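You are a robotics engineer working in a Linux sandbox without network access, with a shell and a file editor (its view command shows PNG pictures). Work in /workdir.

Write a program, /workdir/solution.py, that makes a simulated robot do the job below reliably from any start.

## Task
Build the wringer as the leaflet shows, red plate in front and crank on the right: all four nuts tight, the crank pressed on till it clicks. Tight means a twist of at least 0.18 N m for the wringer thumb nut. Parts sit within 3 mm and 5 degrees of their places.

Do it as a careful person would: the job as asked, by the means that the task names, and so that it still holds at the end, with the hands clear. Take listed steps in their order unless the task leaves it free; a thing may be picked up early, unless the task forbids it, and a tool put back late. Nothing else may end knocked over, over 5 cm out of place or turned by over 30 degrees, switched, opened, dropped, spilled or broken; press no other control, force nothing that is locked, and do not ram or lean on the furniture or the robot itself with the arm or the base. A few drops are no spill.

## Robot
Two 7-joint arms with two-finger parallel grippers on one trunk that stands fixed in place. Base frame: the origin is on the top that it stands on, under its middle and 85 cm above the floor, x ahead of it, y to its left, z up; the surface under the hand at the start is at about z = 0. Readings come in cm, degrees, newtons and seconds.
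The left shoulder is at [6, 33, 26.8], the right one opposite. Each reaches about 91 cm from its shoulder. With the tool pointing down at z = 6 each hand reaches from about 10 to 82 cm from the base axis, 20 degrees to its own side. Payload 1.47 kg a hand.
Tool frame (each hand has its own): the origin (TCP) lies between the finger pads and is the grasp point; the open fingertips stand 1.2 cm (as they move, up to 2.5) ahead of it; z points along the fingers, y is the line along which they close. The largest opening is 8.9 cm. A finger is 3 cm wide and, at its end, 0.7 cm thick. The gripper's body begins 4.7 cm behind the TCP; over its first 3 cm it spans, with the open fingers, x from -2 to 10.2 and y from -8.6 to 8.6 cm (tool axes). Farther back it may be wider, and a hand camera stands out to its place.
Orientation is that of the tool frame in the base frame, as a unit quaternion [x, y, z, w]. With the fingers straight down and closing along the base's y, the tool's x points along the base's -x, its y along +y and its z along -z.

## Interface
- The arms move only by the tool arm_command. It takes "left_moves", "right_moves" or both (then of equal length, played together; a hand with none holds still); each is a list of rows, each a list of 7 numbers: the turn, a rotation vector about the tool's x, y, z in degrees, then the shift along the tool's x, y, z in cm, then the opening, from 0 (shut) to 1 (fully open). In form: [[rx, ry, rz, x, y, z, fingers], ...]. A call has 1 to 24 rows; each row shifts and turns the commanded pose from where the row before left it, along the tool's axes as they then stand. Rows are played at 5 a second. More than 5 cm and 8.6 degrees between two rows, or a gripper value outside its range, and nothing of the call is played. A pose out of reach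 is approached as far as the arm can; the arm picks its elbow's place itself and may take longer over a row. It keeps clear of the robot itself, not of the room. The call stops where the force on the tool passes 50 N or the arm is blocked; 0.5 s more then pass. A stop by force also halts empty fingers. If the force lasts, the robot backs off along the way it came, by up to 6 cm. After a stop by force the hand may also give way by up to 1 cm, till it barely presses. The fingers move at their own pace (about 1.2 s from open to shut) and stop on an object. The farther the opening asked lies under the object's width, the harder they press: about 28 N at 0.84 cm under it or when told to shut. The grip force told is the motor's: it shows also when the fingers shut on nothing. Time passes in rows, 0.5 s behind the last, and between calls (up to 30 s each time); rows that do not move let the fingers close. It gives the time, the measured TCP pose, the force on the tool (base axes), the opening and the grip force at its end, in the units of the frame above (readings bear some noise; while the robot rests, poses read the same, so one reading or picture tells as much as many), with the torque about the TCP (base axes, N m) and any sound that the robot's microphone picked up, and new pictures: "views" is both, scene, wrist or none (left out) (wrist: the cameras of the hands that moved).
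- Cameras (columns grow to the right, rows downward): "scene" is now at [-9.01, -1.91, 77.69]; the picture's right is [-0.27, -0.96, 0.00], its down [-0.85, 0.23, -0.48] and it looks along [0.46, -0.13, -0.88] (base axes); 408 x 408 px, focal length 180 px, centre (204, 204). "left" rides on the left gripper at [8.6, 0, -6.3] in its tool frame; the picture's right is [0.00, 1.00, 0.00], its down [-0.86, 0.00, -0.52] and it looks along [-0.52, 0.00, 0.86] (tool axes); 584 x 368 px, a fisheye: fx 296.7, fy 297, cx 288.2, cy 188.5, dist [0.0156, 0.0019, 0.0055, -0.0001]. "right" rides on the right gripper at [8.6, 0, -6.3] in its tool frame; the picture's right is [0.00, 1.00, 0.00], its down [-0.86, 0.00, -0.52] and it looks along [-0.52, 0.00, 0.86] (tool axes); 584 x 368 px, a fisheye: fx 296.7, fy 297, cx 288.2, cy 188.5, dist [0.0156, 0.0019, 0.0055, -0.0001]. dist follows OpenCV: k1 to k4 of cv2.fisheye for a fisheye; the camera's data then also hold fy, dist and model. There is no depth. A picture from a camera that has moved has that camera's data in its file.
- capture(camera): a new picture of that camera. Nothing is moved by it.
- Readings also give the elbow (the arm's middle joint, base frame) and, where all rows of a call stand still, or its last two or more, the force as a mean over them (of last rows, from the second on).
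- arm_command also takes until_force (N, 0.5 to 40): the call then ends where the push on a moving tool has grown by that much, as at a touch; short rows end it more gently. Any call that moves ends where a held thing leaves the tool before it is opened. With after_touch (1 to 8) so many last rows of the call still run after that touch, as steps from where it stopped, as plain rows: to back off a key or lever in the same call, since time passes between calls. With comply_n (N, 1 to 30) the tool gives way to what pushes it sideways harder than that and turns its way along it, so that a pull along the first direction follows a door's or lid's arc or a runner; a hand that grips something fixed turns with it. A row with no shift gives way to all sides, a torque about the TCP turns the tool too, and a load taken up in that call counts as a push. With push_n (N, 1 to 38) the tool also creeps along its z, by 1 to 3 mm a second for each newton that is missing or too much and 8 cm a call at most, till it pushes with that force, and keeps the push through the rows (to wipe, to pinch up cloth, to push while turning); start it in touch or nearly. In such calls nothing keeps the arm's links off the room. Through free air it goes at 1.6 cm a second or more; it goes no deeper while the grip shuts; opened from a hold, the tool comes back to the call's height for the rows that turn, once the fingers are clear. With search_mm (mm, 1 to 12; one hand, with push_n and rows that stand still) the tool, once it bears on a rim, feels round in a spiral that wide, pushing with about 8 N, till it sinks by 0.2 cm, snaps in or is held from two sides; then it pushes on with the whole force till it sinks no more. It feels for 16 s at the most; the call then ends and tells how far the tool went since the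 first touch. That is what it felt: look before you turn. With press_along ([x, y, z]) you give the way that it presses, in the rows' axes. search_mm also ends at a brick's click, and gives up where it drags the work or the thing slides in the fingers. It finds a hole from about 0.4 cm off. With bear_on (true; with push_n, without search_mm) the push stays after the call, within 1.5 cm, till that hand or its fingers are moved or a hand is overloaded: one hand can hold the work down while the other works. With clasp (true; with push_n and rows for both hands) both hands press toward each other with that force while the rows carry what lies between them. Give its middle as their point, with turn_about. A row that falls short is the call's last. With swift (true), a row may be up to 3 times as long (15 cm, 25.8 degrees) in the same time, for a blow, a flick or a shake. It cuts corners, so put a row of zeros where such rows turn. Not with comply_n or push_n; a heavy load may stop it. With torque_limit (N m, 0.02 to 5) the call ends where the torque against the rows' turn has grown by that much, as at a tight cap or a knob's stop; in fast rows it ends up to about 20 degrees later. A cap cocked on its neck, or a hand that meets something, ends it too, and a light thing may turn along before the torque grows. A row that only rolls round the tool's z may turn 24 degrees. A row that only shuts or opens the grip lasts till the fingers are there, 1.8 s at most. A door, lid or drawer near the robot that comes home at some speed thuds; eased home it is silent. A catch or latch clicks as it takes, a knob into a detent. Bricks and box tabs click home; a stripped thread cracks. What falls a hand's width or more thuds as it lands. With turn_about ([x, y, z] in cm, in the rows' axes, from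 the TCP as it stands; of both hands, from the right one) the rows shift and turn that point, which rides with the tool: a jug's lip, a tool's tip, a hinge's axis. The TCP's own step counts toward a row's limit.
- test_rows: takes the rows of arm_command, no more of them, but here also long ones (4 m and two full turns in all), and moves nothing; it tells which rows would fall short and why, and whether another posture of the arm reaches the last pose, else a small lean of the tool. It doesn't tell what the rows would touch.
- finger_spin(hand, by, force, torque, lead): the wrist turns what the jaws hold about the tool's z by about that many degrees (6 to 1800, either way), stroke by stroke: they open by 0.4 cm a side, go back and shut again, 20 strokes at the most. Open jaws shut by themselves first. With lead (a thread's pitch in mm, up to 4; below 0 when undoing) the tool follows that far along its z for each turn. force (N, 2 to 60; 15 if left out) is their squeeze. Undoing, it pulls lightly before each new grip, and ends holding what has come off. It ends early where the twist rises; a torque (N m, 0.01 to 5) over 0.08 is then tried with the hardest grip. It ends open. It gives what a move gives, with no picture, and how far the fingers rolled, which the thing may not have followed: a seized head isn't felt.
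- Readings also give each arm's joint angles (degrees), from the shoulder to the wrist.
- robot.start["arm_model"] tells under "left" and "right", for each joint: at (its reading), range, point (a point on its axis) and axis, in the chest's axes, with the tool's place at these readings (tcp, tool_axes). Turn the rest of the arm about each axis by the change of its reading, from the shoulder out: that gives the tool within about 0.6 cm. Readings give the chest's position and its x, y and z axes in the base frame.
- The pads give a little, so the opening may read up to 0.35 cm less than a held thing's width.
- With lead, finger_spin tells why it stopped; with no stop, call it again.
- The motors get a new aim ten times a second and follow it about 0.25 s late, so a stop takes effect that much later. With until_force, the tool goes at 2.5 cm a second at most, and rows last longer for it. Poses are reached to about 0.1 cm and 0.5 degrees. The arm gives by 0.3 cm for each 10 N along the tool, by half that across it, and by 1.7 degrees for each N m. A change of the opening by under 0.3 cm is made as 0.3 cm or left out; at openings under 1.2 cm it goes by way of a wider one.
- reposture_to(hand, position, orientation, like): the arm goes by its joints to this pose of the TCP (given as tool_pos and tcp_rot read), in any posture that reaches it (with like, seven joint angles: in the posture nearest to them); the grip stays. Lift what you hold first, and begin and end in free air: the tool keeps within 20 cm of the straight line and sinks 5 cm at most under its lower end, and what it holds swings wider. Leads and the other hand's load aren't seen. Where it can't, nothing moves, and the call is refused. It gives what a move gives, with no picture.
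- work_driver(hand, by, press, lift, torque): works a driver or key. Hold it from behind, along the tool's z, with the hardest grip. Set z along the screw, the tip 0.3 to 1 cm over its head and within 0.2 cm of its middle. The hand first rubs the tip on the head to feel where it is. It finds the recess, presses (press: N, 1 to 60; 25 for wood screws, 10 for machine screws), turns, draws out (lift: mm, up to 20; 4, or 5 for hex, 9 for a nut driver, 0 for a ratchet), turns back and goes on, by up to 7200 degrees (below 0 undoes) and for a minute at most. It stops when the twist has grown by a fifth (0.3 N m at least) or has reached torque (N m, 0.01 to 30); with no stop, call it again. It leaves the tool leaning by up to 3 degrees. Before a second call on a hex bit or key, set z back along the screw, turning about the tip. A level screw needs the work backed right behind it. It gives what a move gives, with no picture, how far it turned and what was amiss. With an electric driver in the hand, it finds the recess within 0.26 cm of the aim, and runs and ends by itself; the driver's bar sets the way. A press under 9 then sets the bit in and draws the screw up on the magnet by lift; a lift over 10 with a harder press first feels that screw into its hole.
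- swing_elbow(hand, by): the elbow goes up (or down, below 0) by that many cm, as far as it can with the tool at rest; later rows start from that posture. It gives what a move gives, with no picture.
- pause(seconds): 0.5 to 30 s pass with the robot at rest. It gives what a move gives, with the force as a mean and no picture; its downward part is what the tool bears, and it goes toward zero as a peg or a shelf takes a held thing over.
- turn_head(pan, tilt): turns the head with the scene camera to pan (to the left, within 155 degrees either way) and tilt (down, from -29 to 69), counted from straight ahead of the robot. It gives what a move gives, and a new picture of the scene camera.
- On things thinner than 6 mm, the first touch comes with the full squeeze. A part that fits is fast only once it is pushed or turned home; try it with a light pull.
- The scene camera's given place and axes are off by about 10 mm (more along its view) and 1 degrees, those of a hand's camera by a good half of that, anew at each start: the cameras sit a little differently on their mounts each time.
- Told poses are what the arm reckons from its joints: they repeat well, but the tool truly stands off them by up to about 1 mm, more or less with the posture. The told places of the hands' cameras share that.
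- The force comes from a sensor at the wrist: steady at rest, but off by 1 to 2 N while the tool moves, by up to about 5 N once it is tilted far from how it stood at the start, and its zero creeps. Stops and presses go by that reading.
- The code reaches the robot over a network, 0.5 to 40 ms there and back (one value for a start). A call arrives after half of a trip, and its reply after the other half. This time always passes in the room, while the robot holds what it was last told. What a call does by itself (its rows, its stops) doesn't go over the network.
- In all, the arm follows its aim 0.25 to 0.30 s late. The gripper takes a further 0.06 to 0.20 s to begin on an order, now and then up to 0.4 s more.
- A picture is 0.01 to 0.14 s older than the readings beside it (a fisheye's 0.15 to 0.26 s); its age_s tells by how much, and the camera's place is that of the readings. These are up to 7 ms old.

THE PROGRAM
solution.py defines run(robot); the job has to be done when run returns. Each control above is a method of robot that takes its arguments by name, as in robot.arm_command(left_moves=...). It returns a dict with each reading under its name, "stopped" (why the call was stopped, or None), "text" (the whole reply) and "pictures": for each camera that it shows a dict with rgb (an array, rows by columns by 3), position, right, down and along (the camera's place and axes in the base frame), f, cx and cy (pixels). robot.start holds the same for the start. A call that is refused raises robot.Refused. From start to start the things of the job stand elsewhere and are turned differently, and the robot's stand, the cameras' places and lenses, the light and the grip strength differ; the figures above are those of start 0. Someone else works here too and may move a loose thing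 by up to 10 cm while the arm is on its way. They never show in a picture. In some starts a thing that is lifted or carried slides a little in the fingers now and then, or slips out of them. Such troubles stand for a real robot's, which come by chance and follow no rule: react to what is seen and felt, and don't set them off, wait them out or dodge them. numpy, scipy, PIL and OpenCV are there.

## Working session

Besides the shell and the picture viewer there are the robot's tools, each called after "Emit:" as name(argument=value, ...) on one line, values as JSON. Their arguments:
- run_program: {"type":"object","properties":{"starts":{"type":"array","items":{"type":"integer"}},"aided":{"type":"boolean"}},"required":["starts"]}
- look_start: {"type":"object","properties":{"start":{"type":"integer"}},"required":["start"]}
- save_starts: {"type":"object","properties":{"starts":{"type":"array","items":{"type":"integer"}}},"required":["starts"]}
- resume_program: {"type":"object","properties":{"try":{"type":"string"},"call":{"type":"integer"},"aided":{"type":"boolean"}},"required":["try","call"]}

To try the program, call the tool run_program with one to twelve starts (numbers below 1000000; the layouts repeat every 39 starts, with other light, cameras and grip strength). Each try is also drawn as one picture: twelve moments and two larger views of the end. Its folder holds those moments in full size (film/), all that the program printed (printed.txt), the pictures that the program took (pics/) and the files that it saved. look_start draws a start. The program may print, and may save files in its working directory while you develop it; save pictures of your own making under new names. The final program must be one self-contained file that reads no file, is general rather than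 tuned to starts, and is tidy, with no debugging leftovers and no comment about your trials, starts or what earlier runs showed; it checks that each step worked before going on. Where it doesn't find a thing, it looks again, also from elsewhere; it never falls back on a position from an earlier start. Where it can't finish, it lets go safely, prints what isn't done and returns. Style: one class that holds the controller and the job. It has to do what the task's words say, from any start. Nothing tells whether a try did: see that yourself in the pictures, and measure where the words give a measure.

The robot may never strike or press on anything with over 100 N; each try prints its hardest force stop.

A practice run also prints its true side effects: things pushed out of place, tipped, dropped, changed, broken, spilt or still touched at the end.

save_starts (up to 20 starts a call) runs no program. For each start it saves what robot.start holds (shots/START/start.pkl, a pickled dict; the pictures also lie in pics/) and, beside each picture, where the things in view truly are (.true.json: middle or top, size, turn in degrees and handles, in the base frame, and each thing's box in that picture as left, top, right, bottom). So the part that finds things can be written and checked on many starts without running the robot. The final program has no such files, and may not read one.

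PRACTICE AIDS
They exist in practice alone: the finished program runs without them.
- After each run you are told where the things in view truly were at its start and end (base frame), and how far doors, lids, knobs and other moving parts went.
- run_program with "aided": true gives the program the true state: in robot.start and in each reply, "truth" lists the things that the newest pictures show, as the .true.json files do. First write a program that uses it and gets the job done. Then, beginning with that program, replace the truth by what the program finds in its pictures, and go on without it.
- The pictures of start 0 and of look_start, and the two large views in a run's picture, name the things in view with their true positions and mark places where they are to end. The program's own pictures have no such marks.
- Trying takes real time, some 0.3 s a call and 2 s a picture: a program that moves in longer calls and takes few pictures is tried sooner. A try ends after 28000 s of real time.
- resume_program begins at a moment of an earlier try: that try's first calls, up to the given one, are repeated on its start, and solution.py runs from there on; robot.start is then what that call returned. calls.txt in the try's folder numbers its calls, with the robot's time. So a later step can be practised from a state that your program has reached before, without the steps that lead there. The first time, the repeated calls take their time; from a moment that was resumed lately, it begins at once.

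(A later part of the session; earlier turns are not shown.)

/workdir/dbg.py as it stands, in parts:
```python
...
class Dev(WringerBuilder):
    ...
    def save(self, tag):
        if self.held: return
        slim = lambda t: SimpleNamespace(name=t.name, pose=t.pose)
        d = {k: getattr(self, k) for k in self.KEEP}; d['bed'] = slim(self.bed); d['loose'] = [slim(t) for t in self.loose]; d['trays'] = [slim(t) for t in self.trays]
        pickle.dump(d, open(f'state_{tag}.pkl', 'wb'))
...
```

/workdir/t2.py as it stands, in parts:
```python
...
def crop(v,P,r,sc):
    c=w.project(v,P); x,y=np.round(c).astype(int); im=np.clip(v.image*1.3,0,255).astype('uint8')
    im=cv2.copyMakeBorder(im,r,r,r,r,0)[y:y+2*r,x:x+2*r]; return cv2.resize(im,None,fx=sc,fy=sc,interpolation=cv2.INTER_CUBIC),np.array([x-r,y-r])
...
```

View /tmp/end_film.png

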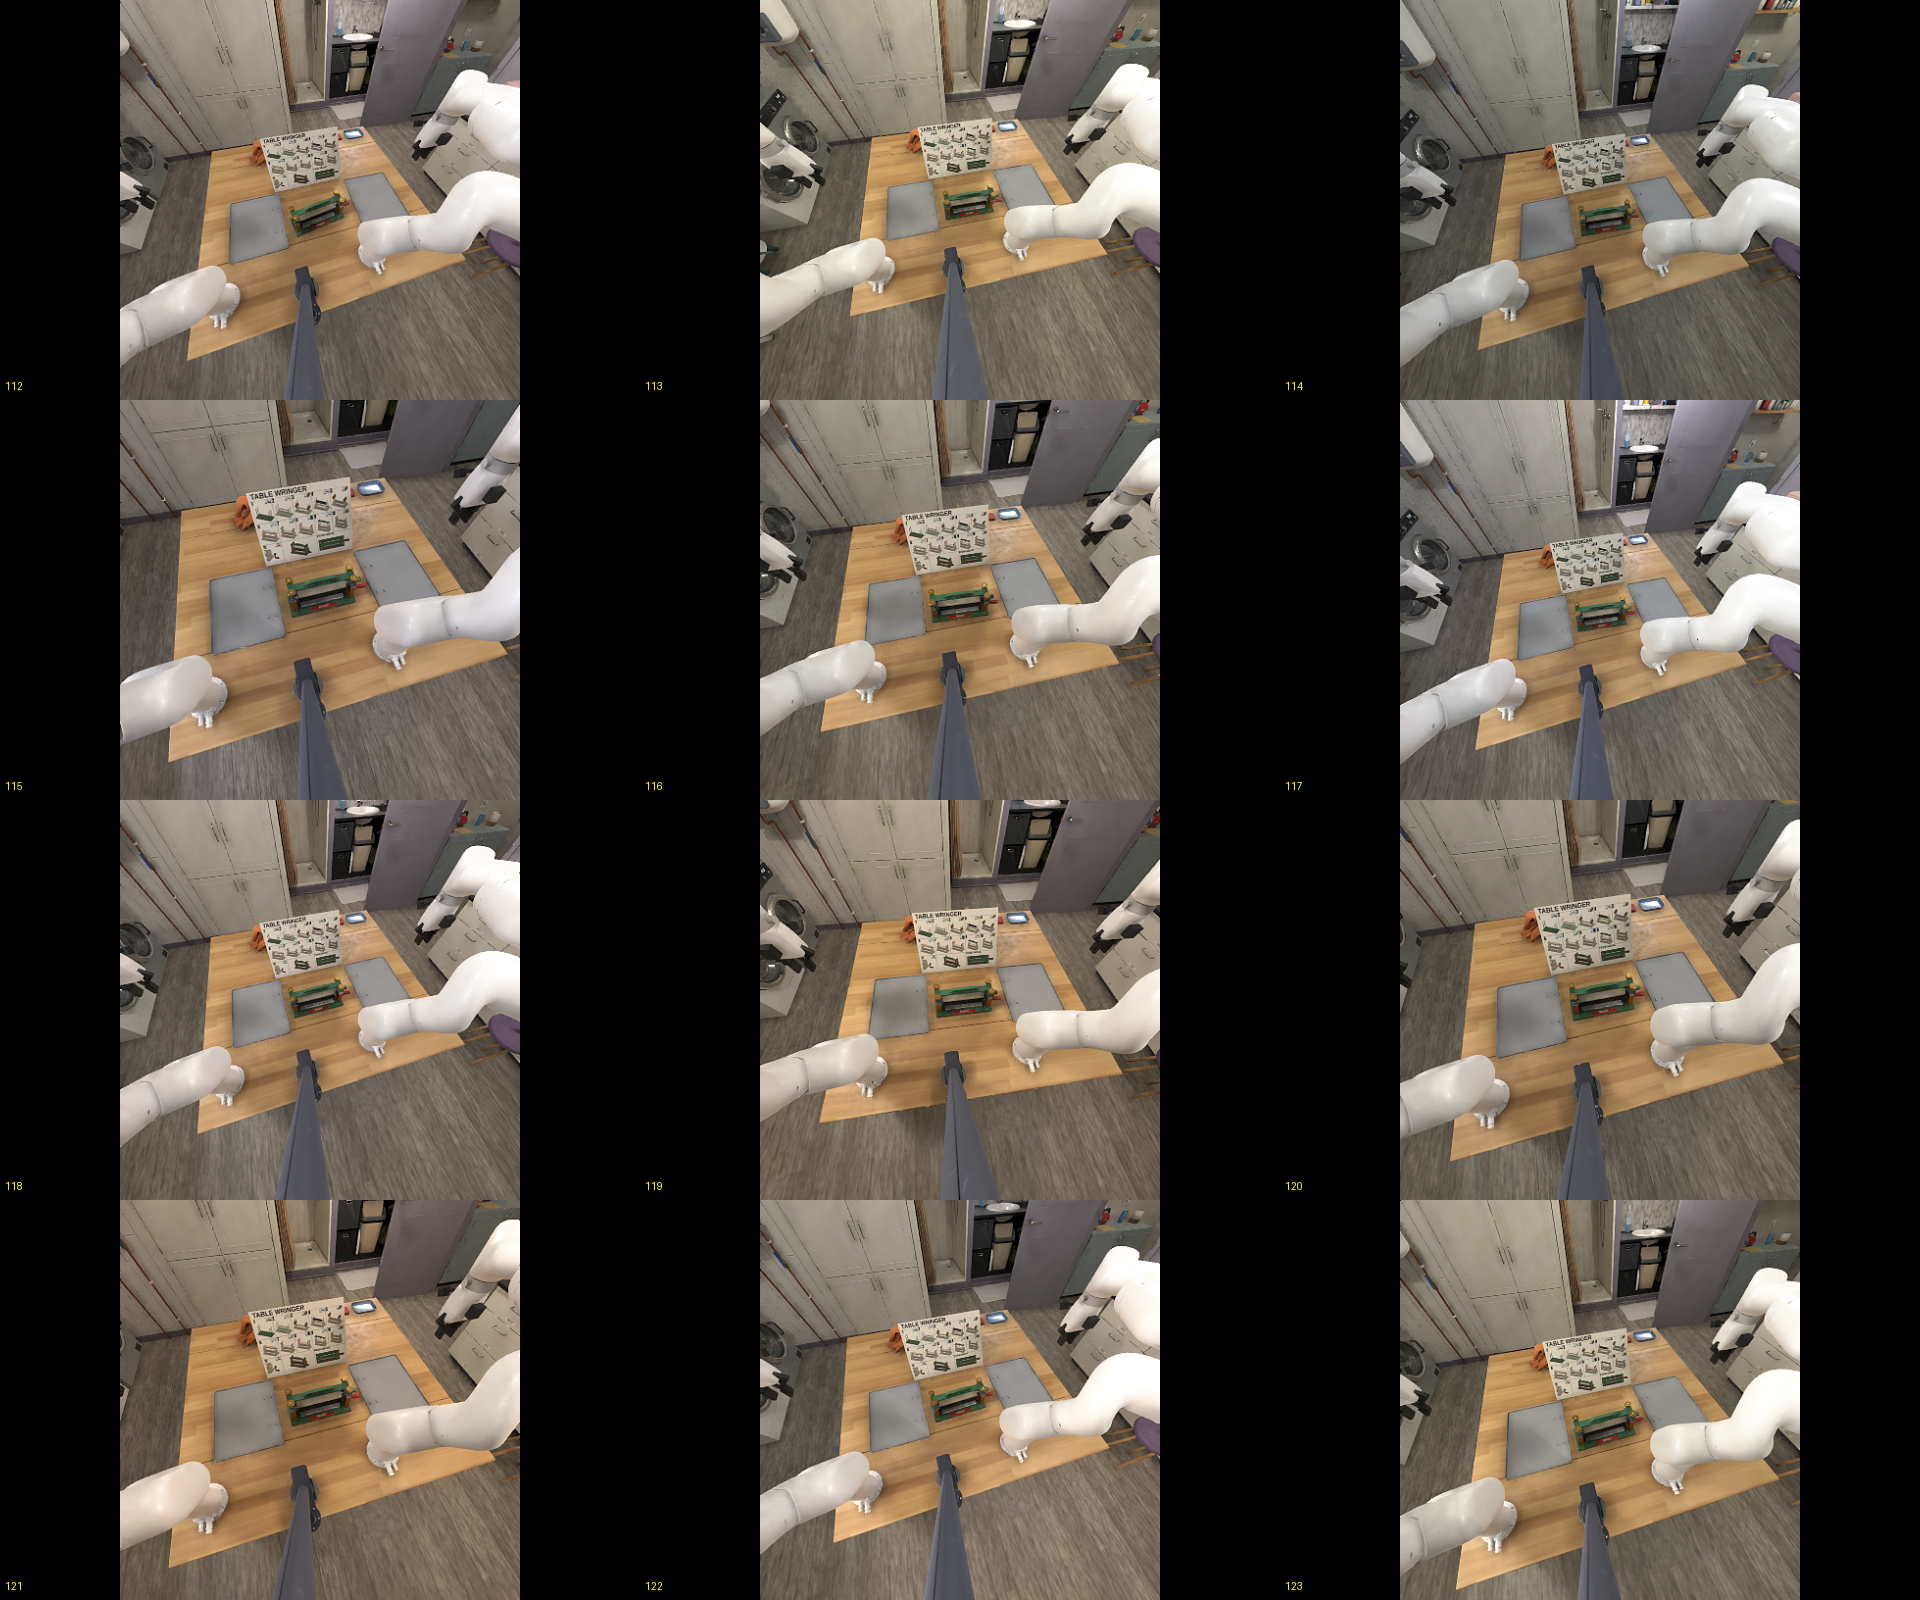

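View /tmp/end_wrist.png

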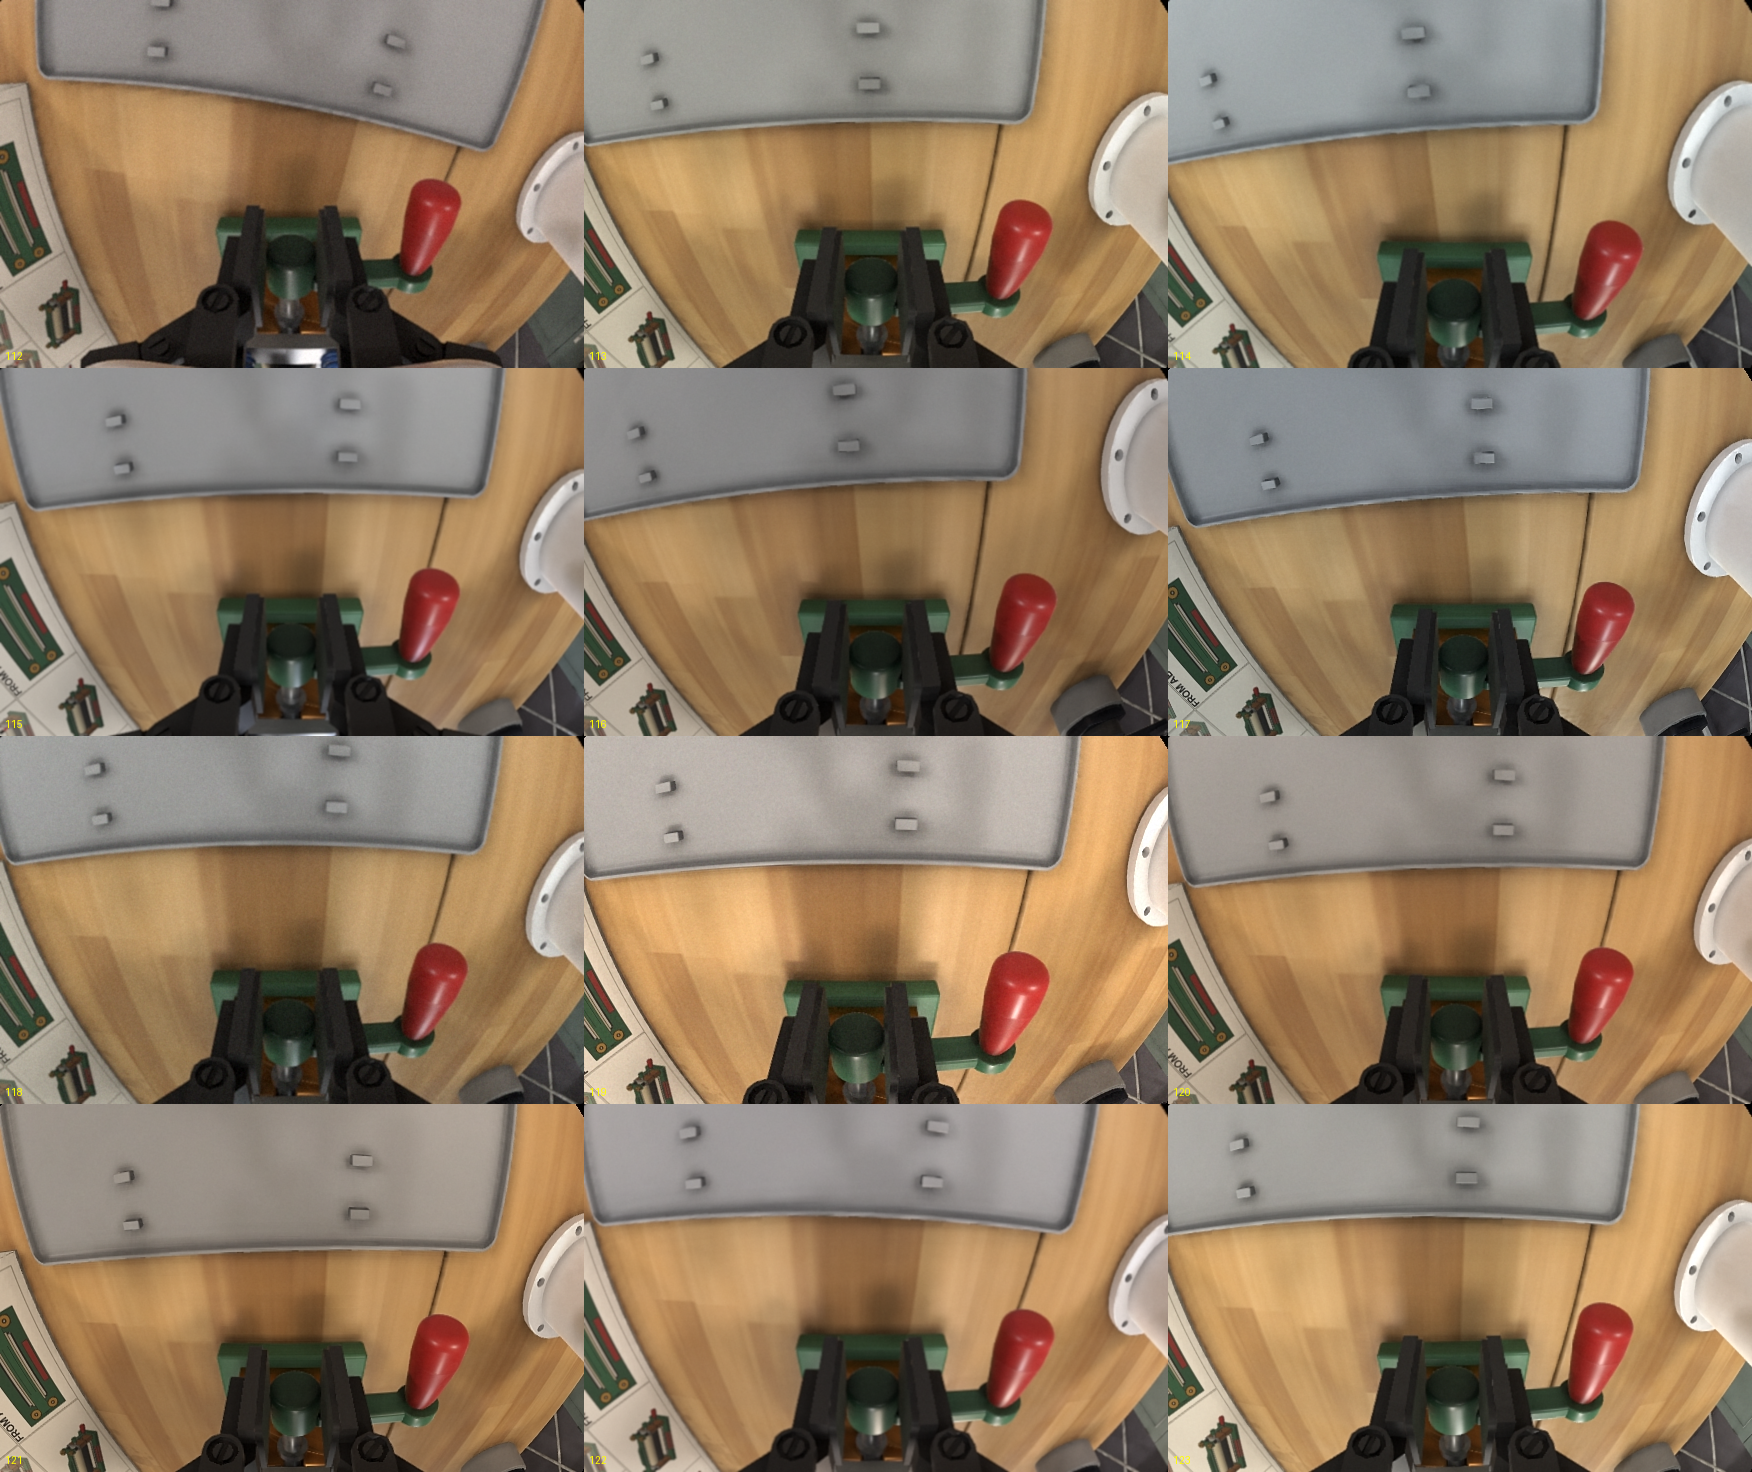

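```bash
cd /workdir; python -c "
from PIL import Image, ImageDraw; import glob
C={112:(318,215),113:(330,203),114:(325,217),115:(326,190),116:(321,203),117:(322,212),118:(318,197),119:(326,198),120:(324,198),121:(322,200),122:(319,201),123:(325,226)}
M=Image.new('RGB',(600*3,420*4))
for i,n in enumerate(range(112,124)):
    f=sorted(glob.glob(f'runs/028_start{n}/film/11_*.png'))[-1]
    x,y=C[n]
    im=Image.open(f).convert('RGB').crop((x-50,y-35,x+50,y+35)).resize((600,420),Image.LANCZOS); ImageDraw.Draw(im).text((5,400),str(n),fill=(255,255,0))
    M.paste(im,((i%3)*600,(i//3)*420))
M.save('/tmp/end_zoom.png')
"; for n in 112 113 114 115 116 117 118 119 120 121 122 123; do echo "== $n: $(cat runs/028_start$n/printed.txt | tr '\n' '|')"; cmp -s runs/028_start$n/solution.py solution.py || echo DIFFERENT; done
```

```text
== 112: Trying again: the plate slipped out of the fingers.|Trying again: the fingers missed the plate.|Trying again: the plate slipped out of the fingers.|The wringer is built.|
== 113: The wringer is built.|
== 114: Trying again: the bridge slipped in the fingers.|Trying again: the bridge slipped out of the fingers.|The wringer is built.|
== 115: The wringer is built.|
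== 116: The wringer is built.|
== 117: Trying again: the pan slipped out of the fingers.|Trying again: the block slipped out of the fingers.|The wringer is built.|
== 118: The wringer is built.|
== 119: Trying again: the pan slipped out of the fingers.|Trying again: the fingers missed the block.|The wringer is built.|
== 120: The wringer is built.|
== 121: Trying again: the fingers missed the spring.|The wringer is built.|
== 122: Trying again: the pan slipped out of the fingers.|Trying again: the nut slipped out of the fingers.|The wringer is built.|
== 123: Trying again: the fingers missed the nut.|The wringer is built.|
```

View /tmp/end_zoom.png

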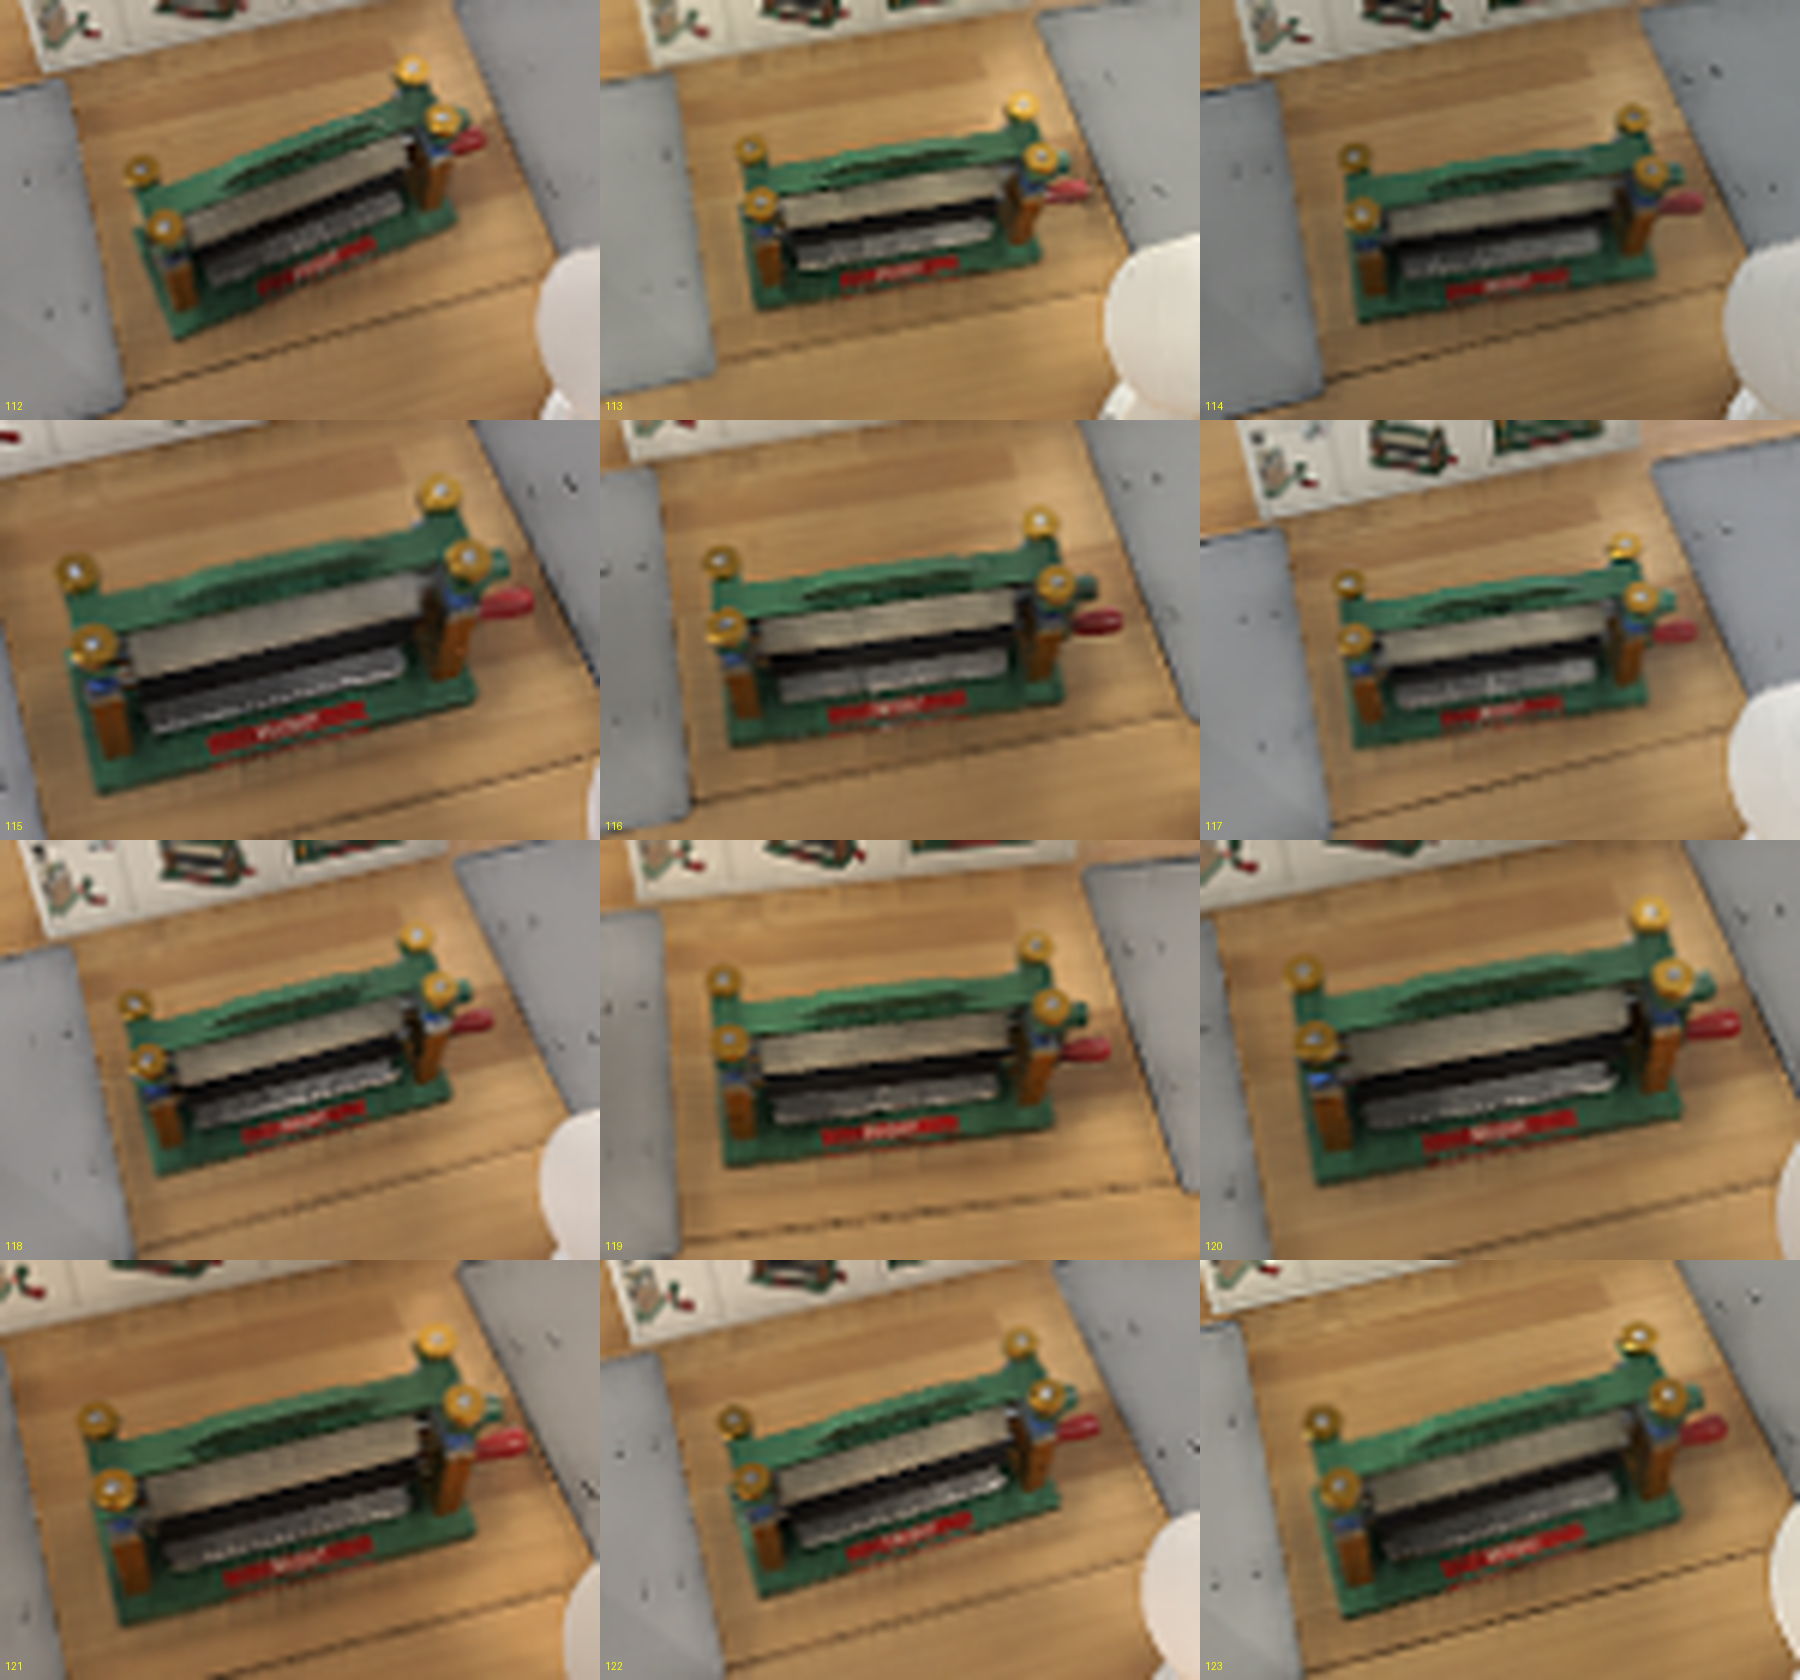

